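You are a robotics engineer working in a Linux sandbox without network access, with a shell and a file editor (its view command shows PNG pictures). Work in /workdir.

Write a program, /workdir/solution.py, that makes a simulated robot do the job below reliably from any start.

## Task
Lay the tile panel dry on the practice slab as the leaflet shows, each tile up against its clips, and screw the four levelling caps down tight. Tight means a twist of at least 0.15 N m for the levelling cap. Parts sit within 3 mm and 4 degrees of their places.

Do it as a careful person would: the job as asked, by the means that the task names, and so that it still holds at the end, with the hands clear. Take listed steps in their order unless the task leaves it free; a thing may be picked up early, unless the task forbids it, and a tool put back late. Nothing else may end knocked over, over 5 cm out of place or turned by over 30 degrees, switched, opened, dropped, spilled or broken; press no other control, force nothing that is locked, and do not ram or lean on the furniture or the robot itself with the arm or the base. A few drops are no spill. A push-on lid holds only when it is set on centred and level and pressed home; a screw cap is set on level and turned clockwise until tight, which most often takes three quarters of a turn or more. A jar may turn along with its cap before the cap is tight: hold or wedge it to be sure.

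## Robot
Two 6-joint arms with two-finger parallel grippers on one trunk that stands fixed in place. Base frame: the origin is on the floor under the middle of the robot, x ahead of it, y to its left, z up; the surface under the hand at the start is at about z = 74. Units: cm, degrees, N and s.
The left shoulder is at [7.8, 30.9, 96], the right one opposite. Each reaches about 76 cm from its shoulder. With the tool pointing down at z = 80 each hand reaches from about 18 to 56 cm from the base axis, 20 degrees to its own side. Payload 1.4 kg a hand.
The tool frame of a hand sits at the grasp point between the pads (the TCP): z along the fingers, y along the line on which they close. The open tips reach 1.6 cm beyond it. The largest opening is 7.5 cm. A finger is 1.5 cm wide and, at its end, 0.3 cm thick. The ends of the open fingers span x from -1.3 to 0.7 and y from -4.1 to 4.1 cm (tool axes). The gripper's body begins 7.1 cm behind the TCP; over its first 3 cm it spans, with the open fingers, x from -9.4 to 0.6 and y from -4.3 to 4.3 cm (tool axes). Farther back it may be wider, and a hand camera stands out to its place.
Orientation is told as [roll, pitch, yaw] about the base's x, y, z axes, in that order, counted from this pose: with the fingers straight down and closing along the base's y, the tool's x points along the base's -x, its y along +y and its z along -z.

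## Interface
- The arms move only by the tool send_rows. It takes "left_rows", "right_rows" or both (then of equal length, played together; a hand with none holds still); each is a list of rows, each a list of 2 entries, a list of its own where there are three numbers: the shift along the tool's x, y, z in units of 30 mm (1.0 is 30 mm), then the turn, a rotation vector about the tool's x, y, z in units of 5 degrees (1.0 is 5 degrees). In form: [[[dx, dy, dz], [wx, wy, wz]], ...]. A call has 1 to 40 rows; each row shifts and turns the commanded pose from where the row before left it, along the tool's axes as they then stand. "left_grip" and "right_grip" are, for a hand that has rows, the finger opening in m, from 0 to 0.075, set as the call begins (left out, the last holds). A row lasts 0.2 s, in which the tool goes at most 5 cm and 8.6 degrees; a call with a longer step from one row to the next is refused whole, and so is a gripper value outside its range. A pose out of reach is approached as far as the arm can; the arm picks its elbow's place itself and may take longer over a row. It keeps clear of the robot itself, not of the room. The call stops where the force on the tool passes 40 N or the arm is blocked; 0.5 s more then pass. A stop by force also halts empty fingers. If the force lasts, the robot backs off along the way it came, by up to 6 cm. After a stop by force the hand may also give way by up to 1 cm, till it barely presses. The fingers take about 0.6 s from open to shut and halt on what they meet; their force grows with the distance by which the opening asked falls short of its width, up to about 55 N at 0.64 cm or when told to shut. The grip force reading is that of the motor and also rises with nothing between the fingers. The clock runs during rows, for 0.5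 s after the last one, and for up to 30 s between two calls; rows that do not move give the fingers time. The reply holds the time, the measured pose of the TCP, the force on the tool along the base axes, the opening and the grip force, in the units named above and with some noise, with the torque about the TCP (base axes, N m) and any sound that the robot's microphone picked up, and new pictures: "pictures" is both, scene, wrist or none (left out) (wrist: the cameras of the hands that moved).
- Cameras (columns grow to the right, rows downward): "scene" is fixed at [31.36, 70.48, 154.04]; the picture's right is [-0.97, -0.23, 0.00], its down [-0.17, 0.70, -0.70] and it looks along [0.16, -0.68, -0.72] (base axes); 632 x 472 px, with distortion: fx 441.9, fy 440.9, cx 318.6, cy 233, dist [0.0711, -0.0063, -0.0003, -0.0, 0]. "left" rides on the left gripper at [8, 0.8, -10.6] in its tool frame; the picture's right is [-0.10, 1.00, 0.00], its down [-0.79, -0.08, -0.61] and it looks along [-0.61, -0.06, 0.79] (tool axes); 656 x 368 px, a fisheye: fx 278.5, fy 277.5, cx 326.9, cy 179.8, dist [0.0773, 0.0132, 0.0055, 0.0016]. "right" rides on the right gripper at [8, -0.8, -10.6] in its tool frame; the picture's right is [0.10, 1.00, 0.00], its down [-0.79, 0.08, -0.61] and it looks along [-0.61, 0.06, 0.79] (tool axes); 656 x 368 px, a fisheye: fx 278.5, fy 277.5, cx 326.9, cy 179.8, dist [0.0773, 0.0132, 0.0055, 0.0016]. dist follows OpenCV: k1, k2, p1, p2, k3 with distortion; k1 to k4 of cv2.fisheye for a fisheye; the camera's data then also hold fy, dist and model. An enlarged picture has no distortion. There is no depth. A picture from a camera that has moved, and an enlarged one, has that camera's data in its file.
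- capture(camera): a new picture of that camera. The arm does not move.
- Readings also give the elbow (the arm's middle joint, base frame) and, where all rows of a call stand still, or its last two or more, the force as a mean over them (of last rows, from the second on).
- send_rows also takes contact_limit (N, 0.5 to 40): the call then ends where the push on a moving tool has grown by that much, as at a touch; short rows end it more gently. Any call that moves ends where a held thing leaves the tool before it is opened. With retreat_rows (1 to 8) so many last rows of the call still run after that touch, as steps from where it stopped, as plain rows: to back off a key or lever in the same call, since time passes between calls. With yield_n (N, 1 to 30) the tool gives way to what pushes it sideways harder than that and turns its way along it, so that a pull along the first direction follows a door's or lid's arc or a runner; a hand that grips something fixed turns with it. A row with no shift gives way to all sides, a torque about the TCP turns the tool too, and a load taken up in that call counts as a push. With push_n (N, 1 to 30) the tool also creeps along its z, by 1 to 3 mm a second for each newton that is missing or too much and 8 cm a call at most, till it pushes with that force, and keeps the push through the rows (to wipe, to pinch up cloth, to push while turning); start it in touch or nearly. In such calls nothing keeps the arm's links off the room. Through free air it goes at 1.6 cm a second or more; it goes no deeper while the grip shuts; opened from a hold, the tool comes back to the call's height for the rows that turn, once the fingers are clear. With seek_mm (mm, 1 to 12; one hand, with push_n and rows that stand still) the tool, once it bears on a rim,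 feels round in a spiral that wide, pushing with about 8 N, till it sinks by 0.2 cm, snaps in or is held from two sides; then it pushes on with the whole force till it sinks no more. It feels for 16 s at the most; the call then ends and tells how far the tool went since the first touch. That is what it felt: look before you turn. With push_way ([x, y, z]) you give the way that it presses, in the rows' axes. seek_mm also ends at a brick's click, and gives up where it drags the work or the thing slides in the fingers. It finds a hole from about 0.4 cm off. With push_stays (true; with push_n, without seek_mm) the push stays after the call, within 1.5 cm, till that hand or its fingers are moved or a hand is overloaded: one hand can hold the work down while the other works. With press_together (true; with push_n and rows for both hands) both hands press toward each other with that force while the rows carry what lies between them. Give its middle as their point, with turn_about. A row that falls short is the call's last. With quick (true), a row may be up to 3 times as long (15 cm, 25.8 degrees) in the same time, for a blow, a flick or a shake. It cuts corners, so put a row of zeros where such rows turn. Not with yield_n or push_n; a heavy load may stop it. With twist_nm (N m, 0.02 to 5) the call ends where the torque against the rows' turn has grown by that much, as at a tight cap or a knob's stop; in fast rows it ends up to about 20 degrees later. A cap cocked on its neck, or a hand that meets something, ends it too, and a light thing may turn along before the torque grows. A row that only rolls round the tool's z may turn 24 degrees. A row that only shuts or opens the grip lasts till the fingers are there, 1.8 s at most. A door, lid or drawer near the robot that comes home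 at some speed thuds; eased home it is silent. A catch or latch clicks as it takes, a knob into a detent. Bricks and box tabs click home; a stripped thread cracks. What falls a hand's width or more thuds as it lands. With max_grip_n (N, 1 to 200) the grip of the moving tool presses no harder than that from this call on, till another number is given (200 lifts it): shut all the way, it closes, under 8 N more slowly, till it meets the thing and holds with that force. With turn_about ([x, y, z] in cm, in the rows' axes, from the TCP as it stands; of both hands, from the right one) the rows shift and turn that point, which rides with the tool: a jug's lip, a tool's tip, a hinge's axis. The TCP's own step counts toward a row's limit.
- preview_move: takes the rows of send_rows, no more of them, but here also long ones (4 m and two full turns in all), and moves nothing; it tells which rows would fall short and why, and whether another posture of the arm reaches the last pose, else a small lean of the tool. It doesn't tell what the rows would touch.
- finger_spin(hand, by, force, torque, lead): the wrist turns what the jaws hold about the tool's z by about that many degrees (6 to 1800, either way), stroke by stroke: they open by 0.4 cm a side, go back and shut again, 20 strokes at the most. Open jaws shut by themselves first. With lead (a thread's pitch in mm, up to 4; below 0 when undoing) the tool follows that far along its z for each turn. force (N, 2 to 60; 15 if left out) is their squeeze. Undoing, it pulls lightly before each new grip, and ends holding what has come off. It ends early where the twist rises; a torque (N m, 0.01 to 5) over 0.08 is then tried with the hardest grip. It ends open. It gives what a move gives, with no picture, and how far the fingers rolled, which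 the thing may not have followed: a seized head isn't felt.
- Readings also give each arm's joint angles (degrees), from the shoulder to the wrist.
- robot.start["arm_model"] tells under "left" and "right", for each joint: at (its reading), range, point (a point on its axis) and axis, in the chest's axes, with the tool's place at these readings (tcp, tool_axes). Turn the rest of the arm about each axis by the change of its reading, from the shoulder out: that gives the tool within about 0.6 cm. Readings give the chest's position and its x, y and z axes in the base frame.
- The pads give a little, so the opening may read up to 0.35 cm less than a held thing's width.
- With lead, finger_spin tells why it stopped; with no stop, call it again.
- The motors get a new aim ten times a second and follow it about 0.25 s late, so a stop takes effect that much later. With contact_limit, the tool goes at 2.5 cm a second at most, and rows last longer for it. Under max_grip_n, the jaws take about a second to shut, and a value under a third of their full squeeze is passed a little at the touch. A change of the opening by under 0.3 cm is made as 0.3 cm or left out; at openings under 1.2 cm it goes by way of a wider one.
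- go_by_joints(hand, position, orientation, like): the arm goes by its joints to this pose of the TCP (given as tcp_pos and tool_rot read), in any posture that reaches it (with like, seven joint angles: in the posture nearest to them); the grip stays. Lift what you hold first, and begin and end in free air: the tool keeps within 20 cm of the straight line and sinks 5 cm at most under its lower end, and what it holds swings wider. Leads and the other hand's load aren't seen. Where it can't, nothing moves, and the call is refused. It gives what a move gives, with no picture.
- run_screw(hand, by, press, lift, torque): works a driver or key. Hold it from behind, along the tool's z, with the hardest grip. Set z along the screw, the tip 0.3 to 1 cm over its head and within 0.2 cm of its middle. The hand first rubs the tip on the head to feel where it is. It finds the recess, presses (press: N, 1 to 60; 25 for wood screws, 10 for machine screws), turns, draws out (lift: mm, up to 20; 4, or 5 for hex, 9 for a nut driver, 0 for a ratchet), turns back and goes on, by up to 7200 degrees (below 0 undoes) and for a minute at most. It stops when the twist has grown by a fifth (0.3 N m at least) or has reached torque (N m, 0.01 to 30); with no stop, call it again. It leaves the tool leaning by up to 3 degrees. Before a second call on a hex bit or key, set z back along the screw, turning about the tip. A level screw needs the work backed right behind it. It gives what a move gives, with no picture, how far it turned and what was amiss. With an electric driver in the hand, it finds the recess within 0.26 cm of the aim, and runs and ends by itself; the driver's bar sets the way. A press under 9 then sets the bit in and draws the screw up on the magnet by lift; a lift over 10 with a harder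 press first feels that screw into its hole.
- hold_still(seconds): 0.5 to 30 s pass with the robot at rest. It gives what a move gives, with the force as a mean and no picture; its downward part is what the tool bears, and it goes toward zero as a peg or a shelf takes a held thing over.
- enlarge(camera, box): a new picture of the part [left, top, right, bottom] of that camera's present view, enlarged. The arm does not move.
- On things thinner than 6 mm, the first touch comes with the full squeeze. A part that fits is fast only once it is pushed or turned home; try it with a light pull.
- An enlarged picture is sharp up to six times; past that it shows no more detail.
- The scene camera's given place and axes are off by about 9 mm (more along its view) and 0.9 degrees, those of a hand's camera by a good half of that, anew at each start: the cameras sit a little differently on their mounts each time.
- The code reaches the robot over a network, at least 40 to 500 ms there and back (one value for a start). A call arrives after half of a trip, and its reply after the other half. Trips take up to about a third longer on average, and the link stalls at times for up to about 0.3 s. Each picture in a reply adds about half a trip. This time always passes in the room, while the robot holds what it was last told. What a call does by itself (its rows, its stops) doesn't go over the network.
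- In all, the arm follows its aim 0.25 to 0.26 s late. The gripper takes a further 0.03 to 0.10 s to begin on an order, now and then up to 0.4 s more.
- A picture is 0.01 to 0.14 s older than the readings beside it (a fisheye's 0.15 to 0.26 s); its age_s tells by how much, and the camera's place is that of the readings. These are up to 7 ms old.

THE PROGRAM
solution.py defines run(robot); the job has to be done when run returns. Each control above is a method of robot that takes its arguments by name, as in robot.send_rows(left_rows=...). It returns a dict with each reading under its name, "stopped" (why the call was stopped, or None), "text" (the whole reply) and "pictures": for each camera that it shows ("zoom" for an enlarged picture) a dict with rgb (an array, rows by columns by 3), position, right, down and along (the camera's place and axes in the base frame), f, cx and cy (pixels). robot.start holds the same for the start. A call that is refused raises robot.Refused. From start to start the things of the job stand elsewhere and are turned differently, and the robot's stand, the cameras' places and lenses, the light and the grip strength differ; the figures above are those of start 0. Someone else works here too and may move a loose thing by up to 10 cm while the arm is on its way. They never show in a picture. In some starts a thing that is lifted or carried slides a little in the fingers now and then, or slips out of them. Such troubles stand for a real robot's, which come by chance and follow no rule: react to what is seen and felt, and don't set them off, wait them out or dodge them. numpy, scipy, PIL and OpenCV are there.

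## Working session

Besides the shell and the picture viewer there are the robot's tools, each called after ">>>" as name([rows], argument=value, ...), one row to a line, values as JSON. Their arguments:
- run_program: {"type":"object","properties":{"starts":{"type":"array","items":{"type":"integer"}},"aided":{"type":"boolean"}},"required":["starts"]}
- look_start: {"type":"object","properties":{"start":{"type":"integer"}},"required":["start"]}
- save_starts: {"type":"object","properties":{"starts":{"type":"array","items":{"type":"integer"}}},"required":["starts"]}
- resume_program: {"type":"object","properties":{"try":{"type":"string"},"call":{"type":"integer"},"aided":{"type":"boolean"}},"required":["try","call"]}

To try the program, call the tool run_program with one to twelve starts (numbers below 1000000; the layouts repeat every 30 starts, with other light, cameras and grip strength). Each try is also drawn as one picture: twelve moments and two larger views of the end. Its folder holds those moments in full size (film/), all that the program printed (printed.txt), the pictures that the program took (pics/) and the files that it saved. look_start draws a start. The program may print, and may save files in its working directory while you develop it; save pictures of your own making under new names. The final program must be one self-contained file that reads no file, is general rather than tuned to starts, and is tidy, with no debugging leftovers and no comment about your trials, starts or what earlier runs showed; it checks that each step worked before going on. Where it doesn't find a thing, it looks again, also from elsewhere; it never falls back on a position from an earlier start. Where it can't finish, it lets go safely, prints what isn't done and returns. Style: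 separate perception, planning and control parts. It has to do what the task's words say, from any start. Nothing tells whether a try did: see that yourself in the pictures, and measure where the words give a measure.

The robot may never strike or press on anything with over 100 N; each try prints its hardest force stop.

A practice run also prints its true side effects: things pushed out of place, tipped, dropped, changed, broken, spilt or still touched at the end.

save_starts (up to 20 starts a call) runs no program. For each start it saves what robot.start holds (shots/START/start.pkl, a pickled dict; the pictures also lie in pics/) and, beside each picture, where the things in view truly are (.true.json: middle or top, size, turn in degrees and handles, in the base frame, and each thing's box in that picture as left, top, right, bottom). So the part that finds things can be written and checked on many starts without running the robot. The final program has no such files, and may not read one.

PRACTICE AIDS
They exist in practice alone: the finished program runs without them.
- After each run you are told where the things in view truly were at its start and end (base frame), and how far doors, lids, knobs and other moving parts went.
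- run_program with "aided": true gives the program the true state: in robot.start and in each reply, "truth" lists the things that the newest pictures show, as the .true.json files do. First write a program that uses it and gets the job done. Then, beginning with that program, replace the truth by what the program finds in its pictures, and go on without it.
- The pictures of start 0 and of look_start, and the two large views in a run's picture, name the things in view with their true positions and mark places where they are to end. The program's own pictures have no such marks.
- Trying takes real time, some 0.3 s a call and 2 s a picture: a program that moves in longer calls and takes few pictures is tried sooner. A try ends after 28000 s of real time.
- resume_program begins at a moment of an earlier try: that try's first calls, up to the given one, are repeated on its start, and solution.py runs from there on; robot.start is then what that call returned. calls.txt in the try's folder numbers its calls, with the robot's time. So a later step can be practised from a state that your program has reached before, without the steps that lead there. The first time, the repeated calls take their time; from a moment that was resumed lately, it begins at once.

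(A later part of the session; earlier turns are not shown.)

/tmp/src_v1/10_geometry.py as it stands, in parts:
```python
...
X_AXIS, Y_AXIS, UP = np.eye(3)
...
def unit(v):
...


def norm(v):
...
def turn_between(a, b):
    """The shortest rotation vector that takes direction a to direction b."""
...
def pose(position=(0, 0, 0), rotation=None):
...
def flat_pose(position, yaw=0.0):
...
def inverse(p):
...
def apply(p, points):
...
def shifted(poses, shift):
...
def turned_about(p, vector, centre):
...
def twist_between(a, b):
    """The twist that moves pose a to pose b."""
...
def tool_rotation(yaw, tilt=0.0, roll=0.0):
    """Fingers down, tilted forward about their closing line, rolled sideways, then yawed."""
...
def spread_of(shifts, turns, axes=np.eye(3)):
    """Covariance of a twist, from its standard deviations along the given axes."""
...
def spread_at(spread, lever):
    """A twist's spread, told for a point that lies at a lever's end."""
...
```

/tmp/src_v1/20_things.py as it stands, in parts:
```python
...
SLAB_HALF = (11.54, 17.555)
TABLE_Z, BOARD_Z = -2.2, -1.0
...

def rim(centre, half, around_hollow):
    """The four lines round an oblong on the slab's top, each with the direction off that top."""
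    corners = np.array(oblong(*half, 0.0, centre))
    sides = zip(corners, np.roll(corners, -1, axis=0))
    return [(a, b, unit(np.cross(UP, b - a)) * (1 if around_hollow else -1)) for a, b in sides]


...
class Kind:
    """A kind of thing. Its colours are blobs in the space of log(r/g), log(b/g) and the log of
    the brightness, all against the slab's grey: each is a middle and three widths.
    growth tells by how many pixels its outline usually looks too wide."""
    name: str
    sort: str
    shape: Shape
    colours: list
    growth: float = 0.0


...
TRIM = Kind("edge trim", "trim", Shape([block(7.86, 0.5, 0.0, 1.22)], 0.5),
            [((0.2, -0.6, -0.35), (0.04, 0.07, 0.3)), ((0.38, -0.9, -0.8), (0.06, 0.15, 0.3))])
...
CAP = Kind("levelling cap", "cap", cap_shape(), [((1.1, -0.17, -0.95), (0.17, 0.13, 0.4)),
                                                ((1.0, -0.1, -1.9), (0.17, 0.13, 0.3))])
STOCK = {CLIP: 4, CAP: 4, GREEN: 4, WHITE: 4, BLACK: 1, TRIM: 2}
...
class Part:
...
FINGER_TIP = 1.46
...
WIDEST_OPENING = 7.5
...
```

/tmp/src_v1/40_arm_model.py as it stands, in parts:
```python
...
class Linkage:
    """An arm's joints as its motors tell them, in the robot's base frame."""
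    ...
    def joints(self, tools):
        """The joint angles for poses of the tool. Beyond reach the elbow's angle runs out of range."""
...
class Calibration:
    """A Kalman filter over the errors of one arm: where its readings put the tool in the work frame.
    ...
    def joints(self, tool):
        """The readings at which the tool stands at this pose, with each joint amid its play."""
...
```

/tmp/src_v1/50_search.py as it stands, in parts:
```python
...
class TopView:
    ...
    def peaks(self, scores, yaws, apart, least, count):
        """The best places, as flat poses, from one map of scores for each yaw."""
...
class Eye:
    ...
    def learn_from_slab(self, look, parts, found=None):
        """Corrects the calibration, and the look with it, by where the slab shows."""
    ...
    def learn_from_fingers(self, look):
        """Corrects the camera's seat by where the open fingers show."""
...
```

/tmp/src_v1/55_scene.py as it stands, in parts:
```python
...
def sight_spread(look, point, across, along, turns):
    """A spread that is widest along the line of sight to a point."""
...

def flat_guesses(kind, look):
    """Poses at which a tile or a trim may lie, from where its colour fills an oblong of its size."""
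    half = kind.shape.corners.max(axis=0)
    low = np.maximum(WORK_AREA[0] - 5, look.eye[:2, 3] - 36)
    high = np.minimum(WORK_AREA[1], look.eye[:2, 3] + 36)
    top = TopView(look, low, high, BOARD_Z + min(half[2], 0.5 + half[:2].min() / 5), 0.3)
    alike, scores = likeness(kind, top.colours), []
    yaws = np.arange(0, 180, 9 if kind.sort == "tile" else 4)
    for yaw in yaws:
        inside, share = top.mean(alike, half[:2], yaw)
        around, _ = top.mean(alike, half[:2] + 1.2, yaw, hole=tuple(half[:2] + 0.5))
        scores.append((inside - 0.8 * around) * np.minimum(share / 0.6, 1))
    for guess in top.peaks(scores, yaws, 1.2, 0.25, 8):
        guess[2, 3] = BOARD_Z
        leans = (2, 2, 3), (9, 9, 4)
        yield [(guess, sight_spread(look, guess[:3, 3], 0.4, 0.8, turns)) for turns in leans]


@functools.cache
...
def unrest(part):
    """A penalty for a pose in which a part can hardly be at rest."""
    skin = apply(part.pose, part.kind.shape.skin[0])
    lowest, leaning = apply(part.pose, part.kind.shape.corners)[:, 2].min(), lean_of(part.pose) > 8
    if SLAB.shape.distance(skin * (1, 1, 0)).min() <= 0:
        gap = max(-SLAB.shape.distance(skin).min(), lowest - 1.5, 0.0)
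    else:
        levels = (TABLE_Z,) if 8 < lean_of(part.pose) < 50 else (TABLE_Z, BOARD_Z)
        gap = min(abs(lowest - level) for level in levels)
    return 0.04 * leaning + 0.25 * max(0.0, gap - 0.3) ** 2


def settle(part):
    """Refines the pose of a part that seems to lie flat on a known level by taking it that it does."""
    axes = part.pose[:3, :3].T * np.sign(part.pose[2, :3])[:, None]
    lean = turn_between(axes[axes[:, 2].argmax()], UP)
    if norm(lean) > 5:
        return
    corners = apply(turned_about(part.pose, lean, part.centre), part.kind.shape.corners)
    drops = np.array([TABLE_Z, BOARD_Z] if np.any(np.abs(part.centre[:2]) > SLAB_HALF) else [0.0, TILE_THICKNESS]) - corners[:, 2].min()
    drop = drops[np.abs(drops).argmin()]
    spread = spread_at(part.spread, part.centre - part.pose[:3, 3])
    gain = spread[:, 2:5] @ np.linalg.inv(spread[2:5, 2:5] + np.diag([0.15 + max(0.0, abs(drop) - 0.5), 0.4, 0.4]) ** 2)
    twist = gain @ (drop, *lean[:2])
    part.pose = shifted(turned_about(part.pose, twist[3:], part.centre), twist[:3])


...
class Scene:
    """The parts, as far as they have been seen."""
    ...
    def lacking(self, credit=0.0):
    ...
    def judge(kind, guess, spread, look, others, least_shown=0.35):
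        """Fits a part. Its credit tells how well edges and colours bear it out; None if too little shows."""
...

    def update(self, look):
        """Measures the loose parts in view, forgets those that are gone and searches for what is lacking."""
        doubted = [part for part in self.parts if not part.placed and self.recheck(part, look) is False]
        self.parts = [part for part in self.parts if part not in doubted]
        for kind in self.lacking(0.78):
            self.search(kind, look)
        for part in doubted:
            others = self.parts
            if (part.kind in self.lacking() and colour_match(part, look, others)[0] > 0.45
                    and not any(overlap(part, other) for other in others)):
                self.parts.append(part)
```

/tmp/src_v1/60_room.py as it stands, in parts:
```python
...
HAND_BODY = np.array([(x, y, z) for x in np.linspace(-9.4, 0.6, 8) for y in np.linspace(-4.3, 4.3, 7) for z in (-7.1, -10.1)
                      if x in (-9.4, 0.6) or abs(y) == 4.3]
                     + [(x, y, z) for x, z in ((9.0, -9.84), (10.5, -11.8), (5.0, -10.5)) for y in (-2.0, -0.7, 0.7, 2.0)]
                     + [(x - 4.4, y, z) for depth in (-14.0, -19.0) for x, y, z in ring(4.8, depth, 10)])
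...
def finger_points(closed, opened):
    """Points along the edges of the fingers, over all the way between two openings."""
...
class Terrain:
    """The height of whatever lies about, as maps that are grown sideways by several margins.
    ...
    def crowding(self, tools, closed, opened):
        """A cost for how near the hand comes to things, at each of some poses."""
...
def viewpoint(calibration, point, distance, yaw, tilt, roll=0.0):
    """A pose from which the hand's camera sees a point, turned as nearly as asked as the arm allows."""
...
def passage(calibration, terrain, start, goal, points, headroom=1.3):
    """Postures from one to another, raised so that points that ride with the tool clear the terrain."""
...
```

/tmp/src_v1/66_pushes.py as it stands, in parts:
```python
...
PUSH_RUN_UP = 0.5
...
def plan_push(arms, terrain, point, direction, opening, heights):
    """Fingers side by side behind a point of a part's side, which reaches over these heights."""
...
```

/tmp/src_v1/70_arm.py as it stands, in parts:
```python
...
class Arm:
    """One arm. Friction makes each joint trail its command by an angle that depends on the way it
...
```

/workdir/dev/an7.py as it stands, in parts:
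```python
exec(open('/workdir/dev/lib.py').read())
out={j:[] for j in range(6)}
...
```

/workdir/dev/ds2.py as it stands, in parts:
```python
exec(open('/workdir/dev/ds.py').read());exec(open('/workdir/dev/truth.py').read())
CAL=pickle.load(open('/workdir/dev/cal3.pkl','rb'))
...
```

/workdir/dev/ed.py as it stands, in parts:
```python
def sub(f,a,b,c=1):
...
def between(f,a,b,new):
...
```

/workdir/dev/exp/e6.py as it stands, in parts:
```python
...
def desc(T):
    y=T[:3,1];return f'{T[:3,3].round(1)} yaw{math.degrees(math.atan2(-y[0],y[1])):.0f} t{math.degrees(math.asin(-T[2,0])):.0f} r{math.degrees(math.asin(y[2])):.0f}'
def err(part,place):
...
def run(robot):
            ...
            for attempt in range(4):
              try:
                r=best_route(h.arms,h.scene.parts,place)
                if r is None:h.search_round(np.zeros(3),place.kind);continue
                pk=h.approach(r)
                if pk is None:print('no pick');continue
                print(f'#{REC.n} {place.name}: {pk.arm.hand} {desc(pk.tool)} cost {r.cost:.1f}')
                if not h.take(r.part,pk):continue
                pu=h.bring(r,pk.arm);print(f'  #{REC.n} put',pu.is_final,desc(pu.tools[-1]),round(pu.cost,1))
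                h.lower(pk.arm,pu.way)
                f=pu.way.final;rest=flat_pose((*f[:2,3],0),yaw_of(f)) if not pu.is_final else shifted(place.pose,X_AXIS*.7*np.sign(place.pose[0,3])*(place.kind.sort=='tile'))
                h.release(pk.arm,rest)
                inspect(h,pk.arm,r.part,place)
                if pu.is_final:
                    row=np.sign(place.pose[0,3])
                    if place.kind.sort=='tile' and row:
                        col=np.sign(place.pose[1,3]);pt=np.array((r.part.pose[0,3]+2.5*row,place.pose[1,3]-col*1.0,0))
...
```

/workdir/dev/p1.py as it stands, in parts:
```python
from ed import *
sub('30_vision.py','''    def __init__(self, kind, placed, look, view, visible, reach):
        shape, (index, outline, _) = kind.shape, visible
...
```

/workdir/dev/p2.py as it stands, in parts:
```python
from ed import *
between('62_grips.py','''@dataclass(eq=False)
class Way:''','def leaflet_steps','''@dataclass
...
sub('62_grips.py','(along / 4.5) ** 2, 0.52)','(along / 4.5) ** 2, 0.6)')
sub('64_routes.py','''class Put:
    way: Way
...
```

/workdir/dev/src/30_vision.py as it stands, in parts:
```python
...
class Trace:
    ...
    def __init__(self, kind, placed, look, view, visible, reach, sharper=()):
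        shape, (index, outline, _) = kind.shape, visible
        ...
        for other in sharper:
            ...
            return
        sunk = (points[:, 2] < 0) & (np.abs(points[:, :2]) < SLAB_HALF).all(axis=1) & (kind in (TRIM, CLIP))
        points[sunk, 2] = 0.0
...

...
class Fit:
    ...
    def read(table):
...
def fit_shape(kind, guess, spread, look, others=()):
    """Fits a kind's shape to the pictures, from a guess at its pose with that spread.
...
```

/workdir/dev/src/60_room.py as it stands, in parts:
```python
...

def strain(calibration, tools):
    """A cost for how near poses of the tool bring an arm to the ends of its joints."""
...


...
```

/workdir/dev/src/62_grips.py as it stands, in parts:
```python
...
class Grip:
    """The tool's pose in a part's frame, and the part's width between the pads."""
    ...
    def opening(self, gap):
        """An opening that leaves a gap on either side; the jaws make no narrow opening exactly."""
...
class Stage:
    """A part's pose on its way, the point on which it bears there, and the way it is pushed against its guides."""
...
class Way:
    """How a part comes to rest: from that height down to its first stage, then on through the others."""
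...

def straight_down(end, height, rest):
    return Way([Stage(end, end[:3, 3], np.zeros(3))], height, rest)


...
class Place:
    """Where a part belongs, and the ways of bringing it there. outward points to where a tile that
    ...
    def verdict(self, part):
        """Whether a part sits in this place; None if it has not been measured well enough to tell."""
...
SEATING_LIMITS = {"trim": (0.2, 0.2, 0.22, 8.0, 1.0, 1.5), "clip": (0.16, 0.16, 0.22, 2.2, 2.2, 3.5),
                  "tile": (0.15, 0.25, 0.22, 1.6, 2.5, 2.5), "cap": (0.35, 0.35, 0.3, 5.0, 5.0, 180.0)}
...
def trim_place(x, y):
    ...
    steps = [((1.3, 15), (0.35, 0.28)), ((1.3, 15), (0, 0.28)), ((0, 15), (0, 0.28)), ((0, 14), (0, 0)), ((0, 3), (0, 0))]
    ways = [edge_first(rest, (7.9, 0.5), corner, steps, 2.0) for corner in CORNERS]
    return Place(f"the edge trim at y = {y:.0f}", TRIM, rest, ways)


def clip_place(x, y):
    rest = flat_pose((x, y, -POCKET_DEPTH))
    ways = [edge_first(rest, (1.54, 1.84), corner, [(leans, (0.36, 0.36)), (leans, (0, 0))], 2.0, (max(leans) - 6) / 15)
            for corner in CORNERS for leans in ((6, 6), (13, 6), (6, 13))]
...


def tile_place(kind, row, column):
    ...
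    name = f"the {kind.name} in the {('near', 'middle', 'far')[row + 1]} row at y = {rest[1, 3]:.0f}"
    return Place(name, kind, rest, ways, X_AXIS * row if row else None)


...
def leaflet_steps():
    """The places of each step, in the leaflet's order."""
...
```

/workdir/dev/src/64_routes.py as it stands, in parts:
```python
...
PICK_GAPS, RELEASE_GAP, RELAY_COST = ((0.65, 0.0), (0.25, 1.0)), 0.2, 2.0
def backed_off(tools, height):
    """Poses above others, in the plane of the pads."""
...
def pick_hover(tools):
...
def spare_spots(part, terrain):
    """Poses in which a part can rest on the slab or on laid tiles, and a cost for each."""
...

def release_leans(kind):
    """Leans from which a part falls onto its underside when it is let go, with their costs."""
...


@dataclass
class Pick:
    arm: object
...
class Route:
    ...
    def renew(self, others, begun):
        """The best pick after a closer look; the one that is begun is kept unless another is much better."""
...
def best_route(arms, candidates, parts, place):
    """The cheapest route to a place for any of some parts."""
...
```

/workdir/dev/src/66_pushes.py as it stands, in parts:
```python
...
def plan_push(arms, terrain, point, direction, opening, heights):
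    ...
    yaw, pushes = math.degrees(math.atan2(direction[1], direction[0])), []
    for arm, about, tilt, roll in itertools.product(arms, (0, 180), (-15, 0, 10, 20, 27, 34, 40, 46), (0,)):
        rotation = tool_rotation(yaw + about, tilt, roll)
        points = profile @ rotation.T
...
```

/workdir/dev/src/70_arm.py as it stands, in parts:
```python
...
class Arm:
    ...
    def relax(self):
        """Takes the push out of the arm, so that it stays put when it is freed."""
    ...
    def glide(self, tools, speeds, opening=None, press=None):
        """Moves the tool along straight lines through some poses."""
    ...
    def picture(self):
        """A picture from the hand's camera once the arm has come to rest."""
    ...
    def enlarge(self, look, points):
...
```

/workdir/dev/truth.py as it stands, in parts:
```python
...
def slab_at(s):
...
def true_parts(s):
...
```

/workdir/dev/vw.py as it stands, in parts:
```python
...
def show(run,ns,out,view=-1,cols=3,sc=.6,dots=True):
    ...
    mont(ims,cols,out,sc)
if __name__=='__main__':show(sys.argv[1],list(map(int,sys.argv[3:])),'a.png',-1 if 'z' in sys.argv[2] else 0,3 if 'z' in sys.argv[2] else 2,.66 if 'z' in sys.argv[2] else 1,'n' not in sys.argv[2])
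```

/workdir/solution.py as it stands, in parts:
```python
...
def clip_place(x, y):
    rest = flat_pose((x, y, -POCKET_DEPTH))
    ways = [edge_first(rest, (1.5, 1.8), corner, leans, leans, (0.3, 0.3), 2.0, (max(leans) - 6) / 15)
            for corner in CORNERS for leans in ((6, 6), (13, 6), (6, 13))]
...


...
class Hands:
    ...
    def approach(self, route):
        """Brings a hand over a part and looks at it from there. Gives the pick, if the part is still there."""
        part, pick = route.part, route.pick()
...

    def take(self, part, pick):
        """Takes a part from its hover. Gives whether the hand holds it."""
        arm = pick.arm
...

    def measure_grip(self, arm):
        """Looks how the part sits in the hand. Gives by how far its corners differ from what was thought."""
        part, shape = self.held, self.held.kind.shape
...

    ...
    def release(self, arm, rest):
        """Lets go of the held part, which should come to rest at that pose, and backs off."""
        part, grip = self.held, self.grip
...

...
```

```bash
cd /workdir/dev; cat > p3.py <<'E'
from ed import *
sub('62_grips.py','(7.9, 0.5)','(7.85, 0.5)');sub('62_grips.py','(1.54, 1.84)','(1.5, 1.8)')
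sub('62_grips.py','''def straight_down(end, height, rest):
    return Way([Stage(end, end[:3, 3], np.zeros(3))], height, rest)''','''def straight_down(end, height, rest, cost=0.0):
    return Way([Stage(end, end[:3, 3], np.zeros(3))], height, rest, cost)''')
sub('62_grips.py','''    return Place(name, kind, rest, ways, X_AXIS * row if row else None)''','''    return Place(name, kind, shifted(rest, -X_AXIS * row * 0.05), ways, X_AXIS * row if row else None)''')
sub('64_routes.py','''def release_leans(kind):''','''def spare_place(part, others, kept_clear):
    """A place on the slab at which a part is out of the way of another."""
    spots, costs = spare_spots(part, Terrain([*others, kept_clear]))
    ways = [straight_down(spot, 2.0, spot, cost + 6 / max(norm(spot[:3, 3] - kept_clear.centre), 1.0))
            for spot, cost in zip(spots, costs) if not footprints_meet(Part(part.kind, spot), kept_clear, 1.5)]
    return Place("a spare spot", part.kind, np.eye(4), sorted(ways, key=lambda way: way.cost)[:60])


def release_leans(kind):''')
sub('60_room.py','''def strain(''','''def footprints_meet(one, other, margin):
    """Whether two parts, seen from above, come nearer to each other than a margin."""
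    outlines = [cv2.convexHull(np.float32(apply(part.pose, part.kind.shape.corners)[:, :2]))[:, 0] for part in (one, other)]
    sides = np.concatenate([np.diff(outline, axis=0, append=outline[:1]) for outline in outlines])
    a, b = (outline @ unit(sides[:, ::-1] * (1, -1)).T for outline in outlines)
    return np.maximum(a.min(axis=0) - b.max(axis=0), b.min(axis=0) - a.max(axis=0)).max() < margin


def strain(''')
# scene
sub('55_scene.py','''    for guess in top.peaks(scores, yaws, 1.2, 0.25, 8):
        guess[2, 3] = BOARD_Z
        leans = (2, 2, 3), (9, 9, 4)
        yield [(guess, sight_spread(look, guess[:3, 3], 0.4, 0.8, turns)) for turns in leans]
''','''    for guess in top.peaks(scores, yaws, 1.2, 0.25, 8):
        guess[2, 3], sight = BOARD_Z, guess[:3, 3] - look.eye[:3, 3]
        rises = (1.0, 2.0) if over_slab(guess[:3, 3], 1.0) else (0.0,)
        poses = [rolled for rise in rises for rolled in rolled_over(kind, shifted(guess, sight * rise / sight[2]))]
        yield [(p, sight_spread(look, p[:3, 3], 0.4, 0.8, turns)) for p in poses for turns in ((2, 2, 3), (9, 9, 4))]
''')
sub('55_scene.py','''def flat_guesses(''','''def rolled_over(kind, guess):
    """A pose and, for a trim, the same on its edge and on its side."""
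    return [guess @ turned_about(np.eye(4), X_AXIS * roll, kind.shape.centre)
            for roll in ((0, 45, -45, 90) if kind is TRIM else (0,))]


def flat_guesses(''')
sub('55_scene.py','''    return 0.04 * leaning +''','''    return 0.04 * leaning +''')
between('55_scene.py','def settle(part):','    spread = spread_at(part.spread, part.centre','''def settle(part):
    """Refines the pose of a part that seems to lie flat on a board or the table by taking it that it does."""
    axes = part.pose[:3, :3].T * np.sign(part.pose[2, :3])[:, None]
    lean = turn_between(axes[axes[:, 2].argmax()], UP)
    if norm(lean) > 5 or over_slab(part.centre):
        return
    corners = apply(turned_about(part.pose, lean, part.centre), part.kind.shape.corners)
    drop = min(np.array([TABLE_Z, BOARD_Z]) - corners[:, 2].min(), key=abs)
''')
sub('20_things.py','''def rim(centre''','''def over_slab(points, margin=0.0):
    return (np.abs(points[..., :2]) < np.add(SLAB_HALF, margin)).all(axis=-1)


def rim(centre''')
sub('30_vision.py','''(np.abs(points[:, :2]) < SLAB_HALF).all(axis=1) &''','over_slab(points) &')
sub('55_scene.py','''    def update(self, look):''','''    def refine(self, part, look):
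        """Adds a close look to what is known of a part's pose. Gives whether it showed."""
        others = self.others(part)
        trials = [self.judge(part.kind, part.pose, part.spread + spread_of(0.03, 0.2), look, others, 0.25)]
        if (trials[0].credit or 0) < 0.8:
            trials += [self.judge(part.kind, guess, spread_of(0.5, 5.0), look, others, 0.25)
                       for guess in rolled_over(part.kind, part.pose)]
        best = max(trials, key=lambda trial: (trial.credit or 0) + 0.1 * (trial is trials[0]))
        self.last = best  # DEV
        if (best.credit or 0) < 0.6:
            return False
        part.pose, part.spread = best.pose, best.spread
        return True

    def update(self, look):''')
sub('20_things.py','''    growth tells by how many pixels its outline usually looks too wide."""''','''    growth tells by how many pixels its outline usually looks too wide."""''')
sub('66_pushes.py','''    for arm, about, tilt, roll in itertools.product(arms, (0, 180), (-15, 0, 10, 20, 27, 34, 40, 46), (0,)):
        rotation = tool_rotation(yaw + about, tilt, roll)''','''    for arm, about, tilt in itertools.product(arms, (0, 180), (-15, 0, 10, 20, 27, 34, 40, 46)):
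        rotation = tool_rotation(yaw + about, tilt)''')
E
python3 p3.py
cat > src/80_skills.py <<'E'


# =============================================================================
# Control: looking about
# =============================================================================

PARKING = (28.0, 42.0, 96.0)
FIRST_VIEWS = [((36, 12, 97), -20, 10), ((34, 22, 104), -30, 25), ((36, 4, 102), 0, 20), ((40, 26, 98), -55, 10)]
SLAB_VIEWS = [(24, -30, 10, 0), (20, -85, 0, 12), (22, 45, 15, -10), (19, 0, 28, 0)]
BOARD_VIEWS = [(6, 26, 10), (6, 38, 10), (-13, 38, 0), (-13, 26, 0)]
CLOSE_VIEWS = [(-80, 0), (0, 0), (-45, 15), (40, 10)]


class Lookout:
    """Both arms, one at a time, and the scene that they keep in view. held is the part in the
    busy arm's hand, and grip tells how it sits there."""

    def __init__(self, robot):
        self.arms = [Arm(robot, hand) for hand in ("left", "right")]
        self.scene = Scene()
        self.busy = list(self.arms)
        self.held = self.grip = None

    def _move(self, arm, posture, opening=None):
        points = [finger_points(*sorted((round(arm.opening, 1), round(opening or arm.opening, 1)))), HAND_BODY]
        if self.held is not None:
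            shape = self.held.kind.shape
            points.append(apply(inverse(self.grip.tool), np.r_[shape.corners, shape.points]))
        way = passage(arm.calibration, Terrain(self.scene.others(self.held)), arm.posture, posture, np.concatenate(points))
        arm.travel(way, [2.5] + [3.0 if self.held else 4.0] * (len(way) - 3) + [1.2, 1.2], opening)

    def park(self, arm):
        self._move(arm, arm.linkage.joints(pose(np.multiply(PARKING, (1, arm.side, 1)), tool_rotation(0))))
        self.busy.remove(arm)

    def use(self, arm):
        for other in [other for other in self.busy if other is not arm]:
            self.park(other)
        self.busy = [arm]

    def travel(self, arm, tool, opening=None):
        self.use(arm)
        self._move(arm, arm.calibration.joints(tool), opening)

    def look(self, arm, closely=None):
        """Takes pictures, and corrects the arm's calibration if the slab shows in them."""
        look = arm.look(closely)
        if self.held is not None:
            self.held.pose = look.tool @ inverse(self.grip.tool)
        before = look.tool  # DEV
        look.anchored = arm.eye.learn_from_slab(look, self.scene.parts)
        REC.note(tag="look", hand=arm.hand, eye=look.eye, tool=look.tool, pred=before, ok=look.anchored, fit=arm.eye.last and (arm.eye.last.agreement, arm.eye.last.seen), grey=arm.eye.grey, w=look.opening, nv=len(look.views), parts=[(p.kind.name, p.pose, p.placed) for p in self.scene.parts])  # DEV
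        return look

    def view(self, arm, point, distance, yaw, tilt, roll=0.0, closely=None):
        """A look at a point, or None where the arm can't get one."""
        tool = viewpoint(arm.calibration, np.array(point, float), distance, yaw, tilt, roll)
        if tool is None:
            return None
        self.travel(arm, tool, WIDEST_OPENING)
        return self.look(arm, closely)

    def find_slab(self, arm):
        self.use(arm)
        for position, yaw, tilt in FIRST_VIEWS:
            tool = pose(np.multiply(position, (1, arm.side, 1)), tool_rotation(yaw * arm.side, tilt))
            self._move(arm, arm.linkage.joints(tool), WIDEST_OPENING)
            if arm.eye.find_slab(arm.picture(), arm.joints, arm.slack, arm.opening):
                return True
        return False

    def calibrate(self, arm):
        """Learns the arm's errors from looks at the slab and at its own fingers."""
        fingers_seen = 0
        for distance, yaw, tilt, roll in SLAB_VIEWS:
            look = self.view(arm, (0, 3 * arm.side, 0), distance, yaw * arm.side, tilt, roll * arm.side)
            if look is not None and fingers_seen < 2:
                arm.enlarge(look, apply(look.tool, [(0, 4.5, 1.5), (0, -4.5, -2)]))
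                fingers_seen += arm.eye.learn_from_fingers(look)

    def survey(self, arm):
        for x, y, tilt in BOARD_VIEWS:
            look = self.view(arm, (x, y * arm.side, BOARD_Z), 30, 0, tilt)
            if look is not None:
                self.scene.update(look)

    def nearest_arm(self, point):
        """The arm whose shoulder is nearest to a point; the busy one is kept unless it is much farther."""
        return min(self.arms, key=lambda arm: norm(apply(arm.calibration.base, arm.linkage.shoulder) - point)
                   - 8 * (arm in self.busy))

    def search_round(self, point, kind):
        """Looks for what is lacking of a kind: first round a point, then all over the bench."""
        spots = [np.array((x, y, BOARD_Z)) for x in (-14, 0, 14) for y in range(-45, 46, 15)]
        spots.sort(key=lambda spot: norm(spot - point))
        for spot, yaw in [(point, 0), (point, 40), (point, -40)] + [(spot, 0) for spot in spots]:
            if kind not in self.scene.lacking():
                break
            look = self.view(self.nearest_arm(spot), spot, 26, yaw, 10)
            if look is not None:
                self.scene.update(look)
        return kind not in self.scene.lacking()

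    def inspect(self, place, part, from_here=False):
        """Looks at a part from one side after another till it is clear whether it sits in a place.
        Gives None if it does not show."""
        seen, part.spread = 0, spread_of(0.25, 2.5)
        for yaw, tilt in [(None, None)] * from_here + CLOSE_VIEWS:
            corners = apply(part.pose, part.kind.shape.corners)
            arm = self.busy[0] if yaw is None else self.nearest_arm(part.centre)
            look = self.look(arm, corners) if yaw is None else self.view(
                arm, part.centre, 15 + part.kind.shape.radius / 2, yaw * arm.side, tilt, closely=corners)
            shown = look is not None and look.anchored and self.scene.refine(part, look)
            if look is not None and look.anchored: print(f"   #{REC.n} inspect", yaw, shown, self.scene.last.credit and round(self.scene.last.credit, 2), place.error(self.scene.last), "sd", np.sqrt(np.diag(self.scene.last.spread)), place.verdict(part)); REC.note(tag="rest", kind=part.kind.name, pose=self.scene.last.pose, place=place.pose)  # DEV
            seen += shown
            if shown and place.verdict(part) is not None and (seen > 1 or part.kind is not TRIM):
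                return place.verdict(part)
        return bool((np.abs(place.error(part)) < SEATING_LIMITS[part.kind.sort]).all()) if seen else None
E
cat > src/82_hands.py <<'E'


# =============================================================================
# Control: taking a part, setting it down, pushing it
# =============================================================================

GRIP_FORCE = {"tile": 45, "trim": 50, "clip": 30, "cap": 25}
WEIGHT = {"tile": 1.1, "trim": 0.4, "clip": 0.03, "cap": 0.1}
DOWN_FORCE, SLIDE_FORCE = 1.2, 0.8


class Hands(Lookout):

    def approach(self, route):
        """Brings a hand over a part and looks at it from there. Gives the pick, if the part is still there."""
        part, pick = route.part, route.pick()
        for _ in range(3):
            if pick is None:
                break
            self.travel(pick.arm, pick_hover(pick.tool), WIDEST_OPENING if pick.opening < 4 else pick.opening)
            planned = pick.tool
            self.scene.update(self.look(pick.arm, apply(part.pose, part.kind.shape.corners)))
            if part not in self.scene.parts:
                break
            pick = route.renew(self.scene.others(part), pick)
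            if pick is not None and np.all(np.abs(twist_between(planned, pick.tool)) < (1.5, 1.5, 1.5, 10, 10, 10)):
                return pick
        return None

    @staticmethod
    def _close_in(arm, tool):
        """Repeats the end of a move while the arm has stuck short of it. Gives whether it has got there."""
        for _ in range(2):
            if np.all(np.abs(twist_between(tool, arm.tool)[:3]) < (0.3, 0.3, 0.18)):
                break
            arm.glide([tool], 0.3)
        print("   at", _, twist_between(tool, arm.tool))  # DEV
        return norm(twist_between(tool, arm.tool)[:3]) < 0.7

    def holds(self, arm, grip):
        return 0.08 < arm.opening and -0.45 < arm.opening - grip.width < 0.6

    def take(self, part, pick):
        """Takes a part from its hover. Gives whether the hand holds it."""
        arm = pick.arm
        arm.glide([backed_off(pick.tool, 3.2), backed_off(pick.tool, 1.0), pick.tool], (1.0, 0.9, 0.5), pick.opening)
        arrived = self._close_in(arm, pick.tool)
        if arrived:
            arm.grip(0.0, GRIP_FORCE[part.kind.sort])
        print("   width", arm.opening, pick.grip.width)  # DEV
        if arrived and self.holds(arm, pick.grip):
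            self.held, self.grip = part, grip_made(part, pick, arm.tool, arm.opening)
            arm.load = WEIGHT[part.kind.sort], apply(inverse(self.grip.tool), part.kind.shape.centre)
        else:
            arm.grip(pick.opening)
            part.failed_grips.append((arm.hand, pick.grip))
        arm.glide([backed_off(arm.tool, 3.0)], 0.8)
        return self.held is not None

    def measure_grip(self, arm):
        """Looks how the part sits in the hand. Gives by how far its corners differ from what was thought."""
        part, shape = self.held, self.held.kind.shape
        look = self.look(arm, apply(arm.tool @ inverse(self.grip.tool), shape.corners))
        guess, best = look.tool @ inverse(self.grip.tool), None
        for shifts, turns in ((0.15, 0.06, 0.15), (1.5, 3, 1.5)), ((0.7, 0.1, 0.7), (10, 15, 5)):
            spread = spread_at(spread_of(shifts, turns, look.tool[:3, :3]), guess[:3, 3] - look.tool[:3, 3])
            fit = fit_shape(part.kind, guess, spread, look, self.scene.others(part))
            if best is None or fit.agreement > best.agreement + 0.1:
                best = fit
            if best.agreement > 0.8:
                break
        if best.holds(0.5, 0.2):
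            part.pose, self.grip.tool = best.pose, inverse(best.pose) @ look.tool
        print(f"   #{REC.n} grip {best.agreement:.2f} {best.seen:.2f}", twist_between(inverse(look.tool) @ guess, inverse(self.grip.tool)), look.anchored)  # DEV
        REC.note(tag="grip", kind=part.kind.name, pose=part.pose, guess=guess)  # DEV
        return np.linalg.norm(apply(part.pose, shape.corners) - apply(guess, shape.corners), axis=1).max()

    def bring(self, route, arm):
        """Carries the held part to over where it is to be set down. Gives the put, if there is one."""
        for _ in range(3):
            put = route.put(arm, self.grip)
            if put is None:
                break
            self.travel(arm, put.poses[0] @ self.grip.tool)
            if self.measure_grip(arm) < 0.6:
                break
        return put

    def descend(self, arm, put):
        """Lowers the held part in stages till it touches down. Gives False if it comes to rest too high."""
        touch, height = put.poses[1], put.way.height
        corners = self.held.kind.shape.corners
        print("   hover", twist_between(put.poses[0], self.held.pose))  # DEV
        for level in np.linspace(height, -0.2, 2 + int(height / 1.3))[1:]:
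            arm.glide([shifted(touch, UP * level) @ self.grip.tool], 0.4)
            rise = (apply(arm.tool @ inverse(self.grip.tool), corners) - apply(touch, corners))[:, 2].max() - max(level, 0)
            print(f"   level {level:.1f} rise {rise:.2f}", twist_between(shifted(touch, UP * max(level, 0)), arm.tool @ inverse(self.grip.tool)))  # DEV
            if rise > (0.6 if level > 0 else 0.48):
                return False
        return True

    def slide(self, arm, stage, goal):
        """Pushes the held part down and up against its guides. Gives whether they have stopped it in its place."""
        point = apply(inverse(goal @ self.grip.tool), stage.point)
        aim, force = shifted(goal, 0.12 * stage.push - 0.1 * UP), SLIDE_FORCE * stage.push - DOWN_FORCE * UP
        for _ in range(4):
            arm.glide([aim @ self.grip.tool], 0.2, press=(force, point))
            short = (stage.point - apply(arm.tool, point)) * stage.push
            yaw = twist_between(goal @ self.grip.tool, arm.tool)[5]
            print("   slide", force, "miss", apply(arm.tool, point) - stage.point, twist_between(goal @ self.grip.tool, arm.tool)[3:])  # DEV
            if short.min() < -0.35 or (short.max() < 0.08 and abs(yaw) < 0.9):
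                break
            force = force + 0.7 * stage.push * (short > 0.08)
            aim = turned_about(aim, -UP * yaw * 0.8 * (abs(yaw) > 0.6), stage.point)
        return np.abs(short).max() < 0.35

    def set_down(self, route, arm):
        """Carries the held part on and lets go of it. Gives the put, or None if it is still held."""
        for _ in range(3):
            put = self.bring(route, arm)
            if put is None:
                break
            print(f"  #{REC.n} put", put.is_final, desc(put.poses[-1] @ self.grip.tool), round(put.cost, 1), put.way.stages[-1].push)  # DEV
            if self.descend(arm, put) and all(self.slide(arm, *pair) for pair in zip(put.way.stages[1:], put.poses[2:])):
                self.measure_grip(arm); print("   seen", twist_between(put.poses[-1], self.held.pose))  # DEV
                self.release(arm, put.way.rest)
                return put
            arm.relax()
            arm.glide([shifted(arm.tool, UP * put.way.height)], 0.5)
        return None

    def release(self, arm, rest):
        """Lets go of the held part, which should come to rest at that pose, and backs off."""
        part, grip = self.held, self.grip
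        self.held = self.grip = arm.load = None
        part.pose, part.spread = rest, spread_of(0.15, 1.5)
        terrain = Terrain(self.scene.others(part))
        gap = min((RELEASE_GAP, 0.4, 0.7), key=lambda gap: terrain.crowding(arm.tool[None], grip.width, grip.opening(gap))[0] - gap)
        arm.relax()
        arm.grip(grip.opening(gap))
        arm.glide([backed_off(arm.tool, 1.5), backed_off(arm.tool, 5.0)], (0.5, 1.2))
        arm.grip(WIDEST_OPENING)

    def push(self, push, distance, force):
        """Pushes a part over that distance, up to its stop."""
        arm = push.arm
        start, end = (shifted(push.tool, push.direction * way) for way in (-PUSH_RUN_UP, distance + 0.1))
        self.travel(arm, shifted(start, UP * 2.5), push.opening)
        self.look(arm)
        arm.glide([start], 0.5)
        if self._close_in(arm, start):
            arm.glide([push.tool], 0.25)
            for strength in force, force + 0.8, force + 1.6:
                arm.glide([end], 0.2, press=(push.direction * strength, UP * FINGER_TIP))
                print("   pushed", strength, twist_between(end, arm.tool))  # DEV
                if twist_between(arm.tool, end)[:3] @ push.direction < 0.2:
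                    break
            arm.relax()
        back = shifted(arm.tool, -push.direction * 0.5)
        arm.glide([back, shifted(back, UP * 4.5)], (0.4, 1.2))
        arm.grip(WIDEST_OPENING)

    def recover(self):
        """After a stop: lifts the hands clear. Gives the part that has slipped out, if one has."""
        lost = None
        for arm in self.busy:
            with contextlib.suppress(Stopped):
                arm.relax()
            if self.held is not None and not self.holds(arm, self.grip):
                lost, self.held.pose = self.held, arm.tool @ inverse(self.grip.tool)
                self.held = self.grip = arm.load = None
            with contextlib.suppress(Stopped):
                if self.held is None:
                    arm.grip(arm.opening + 0.6)
                arm.glide([backed_off(arm.tool, 3.0)], 0.8)
        return lost
E
cat > p4.py <<'E'
from ed import *
sub('64_routes.py','''@dataclass
class Put:''','''def grip_made(part, pick, tool, opening):
    """The grip that has come about where the fingers have shut with the tool at this pose.
    The part has squared up between the pads; a trim's width tells on which of its sides."""
    planned = inverse(pick.grip.tool)
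    centre = apply(planned, part.kind.shape.centre)
    found = turned_about(planned, Y_AXIS * twist_between(np.eye(4), inverse(tool) @ pick.tool)[4], centre)
    found, width = shifted(found, (apply(inverse(tool), part.centre) - centre) * (1, 0, 1)), pick.grip.width
    if part.kind is TRIM and (opening > 1.03) != (width > 1.1):
        found, width = rolled_over(TRIM, found)[-1], 2.22 - width
    return Grip(inverse(found), width)


@dataclass
class Put:''')
E
python3 p4.py
cat > src/90_job.py <<'E'


# =============================================================================
# The job
# =============================================================================

MOST_TRIES = 10
PUSH_OPENING = 6.8


class Job:
    """Works through the leaflet's steps, and goes back to whatever is found out of its place."""

    def __init__(self, robot):
        self.hands = Hands(robot)
        self.scene, self.steps = self.hands.scene, leaflet_steps()
        self.places = [place for step in self.steps for place in step]

    def get_ready(self):
        for arm in self.hands.arms:
            if not self.hands.find_slab(arm):
                return False
            self.hands.calibrate(arm)
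            self.hands.survey(arm)
        return True

    def loose(self, kind):
        """The loose parts of a kind; if one of them lies on the slab, that one."""
        parts = [part for part in self.scene.parts if part.kind is kind and not part.placed]
        return [part for part in parts if over_slab(part.centre)] or parts

    def route_to(self, place):
        parts = [self.hands.held] if self.hands.held else self.loose(place.kind)
        return best_route(self.hands.arms, parts, self.scene.parts, place) if parts else None

    def next_place(self):
        """The open place of the earliest step; of several, the one that is hardest to serve."""
        for step in self.steps:
            places = [place for place in step if place.part is None]
            if places:
                begun = [place for place in places if place.tries]
                return begun[0] if begun else max(places, key=lambda place: getattr(self.route_to(place), "cost", 0))
        return None

    def vacate(self, place):
        place.part.placed, place.part = False, None

    def forget(self, part):
        """Gives up the pose of a part that is not where it was thought to be, and looks for it."""
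        self.scene.parts = self.scene.others(part)
        self.hands.search_round(np.array([*part.centre[:2], 0.0]), part.kind)

    def carry(self, route):
        """Takes a part along one leg of a route. Gives the put, or None if that has not worked."""
        hands = self.hands
        if hands.held is None:
            pick = hands.approach(route)
            if pick is None:
                if route.part not in self.scene.parts:
                    self.forget(route.part)
                return None
            print(f"#{REC.n} {route.place.name}: {pick.arm.hand} {desc(pick.tool)} cost {route.cost:.1f}")  # DEV
            if not hands.take(route.part, pick):
                return None
            hands.measure_grip(pick.arm)
        return hands.set_down(route, hands.busy[0])

    def push_home(self, place, part):
        """Pushes a tile up to its clips, if it lies flat in line with them. Gives whether it was pushed."""
        error = place.error(part)
        if place.outward is None or np.any(np.abs(error) > (2.0, 0.3, 0.3, 2.0, 3.0, 8.0)) or error[:3] @ place.outward < 0:
            return False
        point = place.pose[:3, 3] + place.outward * (2.5 + error[:3] @ place.outward) - Y_AXIS * np.sign(place.pose[1, 3])
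        push = plan_push(self.hands.arms, Terrain(self.scene.parts), point, -place.outward, PUSH_OPENING, (0.3, 0.95))
        print(f"  #{REC.n} push", push and (push.arm.hand, desc(push.tool), round(push.cost, 1)))  # DEV
        if push is not None:
            self.hands.push(push, error[:3] @ place.outward, 1.0)
            part.pose = place.pose
        return push is not None

    def confirm(self, place, part, from_here):
        """Checks that a part sits in its place, and pushes it there if that is all it lacks."""
        sits = self.hands.inspect(place, part, from_here)
        for _ in range(3):
            if sits is not False or not self.push_home(place, part):
                break
            sits = self.hands.inspect(place, part, True)
        if sits:
            place.part, part.placed = part, True
        elif sits is None:
            self.forget(part)
        return sits

    def serve(self, place):
        """One try at a place."""
        route = self.route_to(place)
        if route is None:
            self.hands.search_round(place.pose[:3, 3], place.kind)
            return
        put = self.carry(route)
        if put is not None and put.is_final:
            self.confirm(place, route.part, True)

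    def work(self):
        while (place := self.next_place()) is not None and place.tries < MOST_TRIES:
            REC.checkpoint(self)  # DEV
            if place.kind is CAP: break  # DEV
            place.tries += 1
            try:
                self.serve(place)
            except Stopped as stop:
                print(f"#{REC.n} STOPPED", stop)  # DEV
                lost = self.hands.recover()
                if lost is not None:
                    self.forget(lost)

    def finish(self):
        for arm in list(self.hands.busy):
            self.hands.park(arm)
        undone = [place.name for place in self.places if place.part is None]
        print("Not done: " + ", ".join(undone) if undone else "The panel is laid and its caps are tight.")


def run(robot):
    job = Job(robot)
    if job.get_ready():
        job.work()
    job.finish()
E
cat > rec.py <<'E'


# ---- dev recorder
import pickle as _pk,copy as _cp
np.set_printoptions(precision=2,suppress=True,linewidth=170)
def desc(T):
    y=T[:3,1];return f'{T[:3,3].round(1)} yaw{math.degrees(math.atan2(-y[0],y[1])):.0f} t{math.degrees(math.asin(-T[2,0])):.0f} r{math.degrees(math.asin(y[2])):.0f}'
_ARM=('aim','joints','slack','goal','opening','bend')
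class _Rec:
    def __init__(s,robot):
        s._r=robot;s.Refused=robot.Refused;s.start=robot.start;s._f=open('rec.pkl','wb');s.n=0;s._put('start',{},robot.start)
    def _put(s,name,kw,r):
        r=dict(r);r['pictures']={k:{a:b for a,b in p.items() if a!='rgb'} for k,p in r.get('pictures',{}).items()}
        if name=='start':s._start=r
        _pk.dump((name,kw,r),s._f);s._f.flush()
    def note(s,**kw):_pk.dump(('note',kw,s.n),s._f);s._f.flush()
    def checkpoint(s,job):
        h=job.hands;P=job.scene.parts
        if h.held is None:s.note(tag='ck',start=s._start,n=s.n,busy=[a.hand for a in h.busy],
            arms=[dict({k:getattr(a,k) for k in _ARM},cal=(a.calibration.state,a.calibration.spread,a.calibration.base),grey=a.eye.grey,lag=(a.lag.weights,a.lag.spread)) for a in h.arms],
            parts=[(p.kind.name,p.pose,p.spread,p.credit,p.placed) for p in P],places=[(P.index(p.part) if p.part in P else None,p.tries,getattr(p,'tight',False)) for p in job.places])
    def restore(s,ck):
        s.start=s._start=ck['start'];job=Job(s);h=job.hands;K={k.name:k for k in STOCK}
        for a,d in zip(h.arms,ck['arms']):
            for k in _ARM:setattr(a,k,d[k])
            a.calibration.state,a.calibration.spread,a.calibration.base=d['cal'];a.eye.grey=d['grey'];a.lag.weights,a.lag.spread=d['lag']
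        h.busy=[a for a in h.arms if a.hand in ck['busy']];job.scene.parts=P=[Part(K[p[0]],*p[1:]) for p in ck['parts']]
        for p,(i,t,tight) in zip(job.places,ck['places']):p.part=None if i is None else P[i];p.tries=t;p.tight=tight
        return job
    def __getattr__(s,name):
        f=getattr(s._r,name)
        def g(**kw):
            try:r=f(**kw)
            except s.Refused as e:
                _pk.dump(('refused',kw,str(e)),s._f);raise
            s.n+=1;s._put(name,kw,r);return r
        return g
_run=run
def run(robot):
    global REC
    REC=_Rec(robot);_run(REC)
E
./mk.sh; cat > tp.py <<'E'
exec(open('/workdir/dev/lib.py').read());exec(open('/workdir/dev/truth.py').read())
class A:
    def __init__(s,h,S):
        s.hand=h;s.calibration=Calibration(Linkage(1 if h=='left' else -1,(0,0,96)),np.eye(4));s.calibration.base=pose(-S)
def desc(T):
    z=T[:3,2];y=T[:3,1];return f'yaw{math.degrees(math.atan2(-y[0],y[1])):.0f} t{math.degrees(math.asin(-T[2,0])):.0f} r{math.degrees(math.asin(y[2])):.0f}'
def sim(s,v=True):
    S=slab_at(s);arms=[A(h,S) for h in('left','right')];P=true_parts(s)
    while sum(p.kind is CAP for p in P)<4:P.append(Part(CAP,flat_pose((12,41-6*sum(p.kind is CAP for p in P),-1))))
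    out=[];t0=time.time();worst=0;rel=0;wp=0
    for step in leaflet_steps():
        while step:
            R=[best_route(arms,[p for p in P if p.kind is pl.kind and not p.placed],P,pl) for pl in step];r=max(R,key=lambda r:r.cost if r else 0)
            pk=r.pick()
            if pk is None:out.append('FAIL '+r.place.name);step.remove(r.place);continue
            pu=r.put(pk.arm,pk.grip);worst=max(worst,r.cost)
            if v:print(f'{r.place.name:46s} {r.cost:.1f} {pk.arm.hand} {r.part.centre} {desc(pk.tool)} {pk.cost:.1f} -> {"" if pu.is_final else pu.way.rest[:3,3]} {desc(pu.poses[-1]@pk.grip.tool)} {pu.cost:.1f}')
            r.part.pose=pu.way.rest
            if pu.is_final:
                pl=r.place
                if pl.outward is not None:
                    p=plan_push(arms,Terrain(P),pl.pose[:3,3]+pl.outward*3.25-Y_AXIS*np.sign(pl.pose[1,3]),-pl.outward,6.8,(.3,.95))
                    if v:print('    push',p and (p.arm.hand,desc(p.tool),round(p.cost,1)))
                    wp=max(wp,p.cost if p else 99)
                r.part.pose=r.place.pose;r.part.placed=True;step.remove(r.place)
            else:rel+=1
            if rel>25:return
    print(s,S[:2],'worst %.1f push %.1f relays %d %.0fs'%(worst,wp,rel,time.time()-t0),out)
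if __name__=='__main__':
    for s in sys.argv[1:]:sim(int(s),len(sys.argv)==2)
E
python3 tp.py 0 & python3 tp.py 24 > /tmp/o24; wait; cat /tmp/o24 | grep -E "push|worst"
```

```text
2384 ../solution.py
the edge trim at y = 16                        3.5 right [  6.6  -42.    -0.34] yaw-83 t45 r12 3.4 ->  yaw-0 t46 r3 0.1
the edge trim at y = -16                       2.6 right [  9.9  -30.9   -0.34] yaw91 t9 r-22 2.6 ->  yaw-0 t10 r3 0.0
the clip at x = 3, y = 5                       0.5 right [ -2.8  -22.5    0.56] yaw91 t30 r0 0.4 ->  yaw0 t36 r6 0.1
the clip at x = 3, y = -5                      0.1 right [ -2.7  -28.3    0.56] yaw1 t30 r0 0.1 ->  yaw90 t36 r-6 0.0
the clip at x = -3, y = 5                      0.1 right [ -2.6  -34.     0.56] yaw1 t30 r0 0.1 ->  yaw90 t36 r-6 0.0
the clip at x = -3, y = -5                     0.0 right [ -4.3  -42.5    0.56] yaw-106 t10 r0 0.0 ->  yaw90 t16 r-6 0.0
the black tile in the middle row at y = 0      0.4 right [-12.8 -31.4  -0.5] yaw-1 t38 r0 0.4 ->  yaw90 t38 r0 0.0
the white tile in the middle row at y = 10     0.4 left [-10.8  32.3  -0.5] yaw-1 t-15 r0 0.3 ->  yaw90 t-14 r0 0.1
the white tile in the middle row at y = -10    0.1 right [-15.8 -40.3  -0.5] yaw-36 t30 r0 0.1 ->  yaw90 t29 r-0 0.0
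the white tile in the far row at y = 0         4.6 left [ 2.  40.2 -0.5] yaw1 t38 r0 0.6 ->  yaw-90 t37 r14 4.1
    push ('right', 'yaw-0 t46 r0', np.float64(2.7))
the green tile in the far row at y = 10        3.1 left [-10.7  40.3  -0.5] yaw-1 t-0 r0 0.6 ->  yaw90 t0 r-14 2.6
    push ('left', 'yaw-0 t40 r0', np.float64(1.9))
the green tile in the far row at y = -10       2.3 right [-13.  -23.4  -0.5] yaw3 t-0 r0 0.1 ->  yaw-90 t0 r14 2.2
    push ('right', 'yaw-0 t40 r0', np.float64(1.8))
the green tile in the near row at y = -10      0.9 right [-16.4  21.7  -0.5] yaw94 t38 r0 0.4 ->  yaw90 t38 r-0 0.5
    push ('right', 'yaw-0 t27 r0', np.float64(0.5))
the white tile in the near row at y = 0        0.5 left [ 1.8 24.2 -0.5] yaw-3 t20 r0 0.0 ->  yaw-90 t20 r0 0.5
    push ('left', 'yaw-0 t27 r0', np.float64(0.5))
the green tile in the near row at y = 10       0.5 left [ 1.9 32.2 -0.5] yaw-1 t20 r0 0.0 ->  yaw-90 t20 r-0 0.5
    push ('left', 'yaw-0 t27 r0', np.float64(0.5))
the cap at x = 3, y = -5                       0.9 left [12.  41.   0.7] yaw-1 t46 r0 0.9 ->  yaw-45 t46 r0 0.0
the cap at x = 3, y = 5                        0.4 left [12.  35.   0.7] yaw-0 t38 r0 0.4 ->  yaw-60 t38 r0 0.0
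the cap at x = -3, y = 5                       0.4 left [12.  29.   0.7] yaw-0 t38 r0 0.4 ->  yaw-90 t38 r0 0.0
the cap at x = -3, y = -5                      0.4 left [12.  23.   0.7] yaw-0 t38 r0 0.4 ->  yaw-75 t38 r0 0.0
0 [55.1 -1.9] worst 4.6 push 2.7 relays 0 21s []
    push ('left', 'yaw-0 t20 r0', np.float64(0.8))
    push ('left', 'yaw-0 t20 r0', np.float64(1.1))
    push ('right', 'yaw-0 t20 r0', np.float64(0.9))
    push ('left', 'yaw-0 t27 r0', np.float64(0.5))
    push ('left', 'yaw-0 t27 r0', np.float64(0.5))
    push ('left', 'yaw-0 t27 r0', np.float64(0.5))
24 [45.  4.] worst 2.0 push 1.1 relays 0 20s []
```

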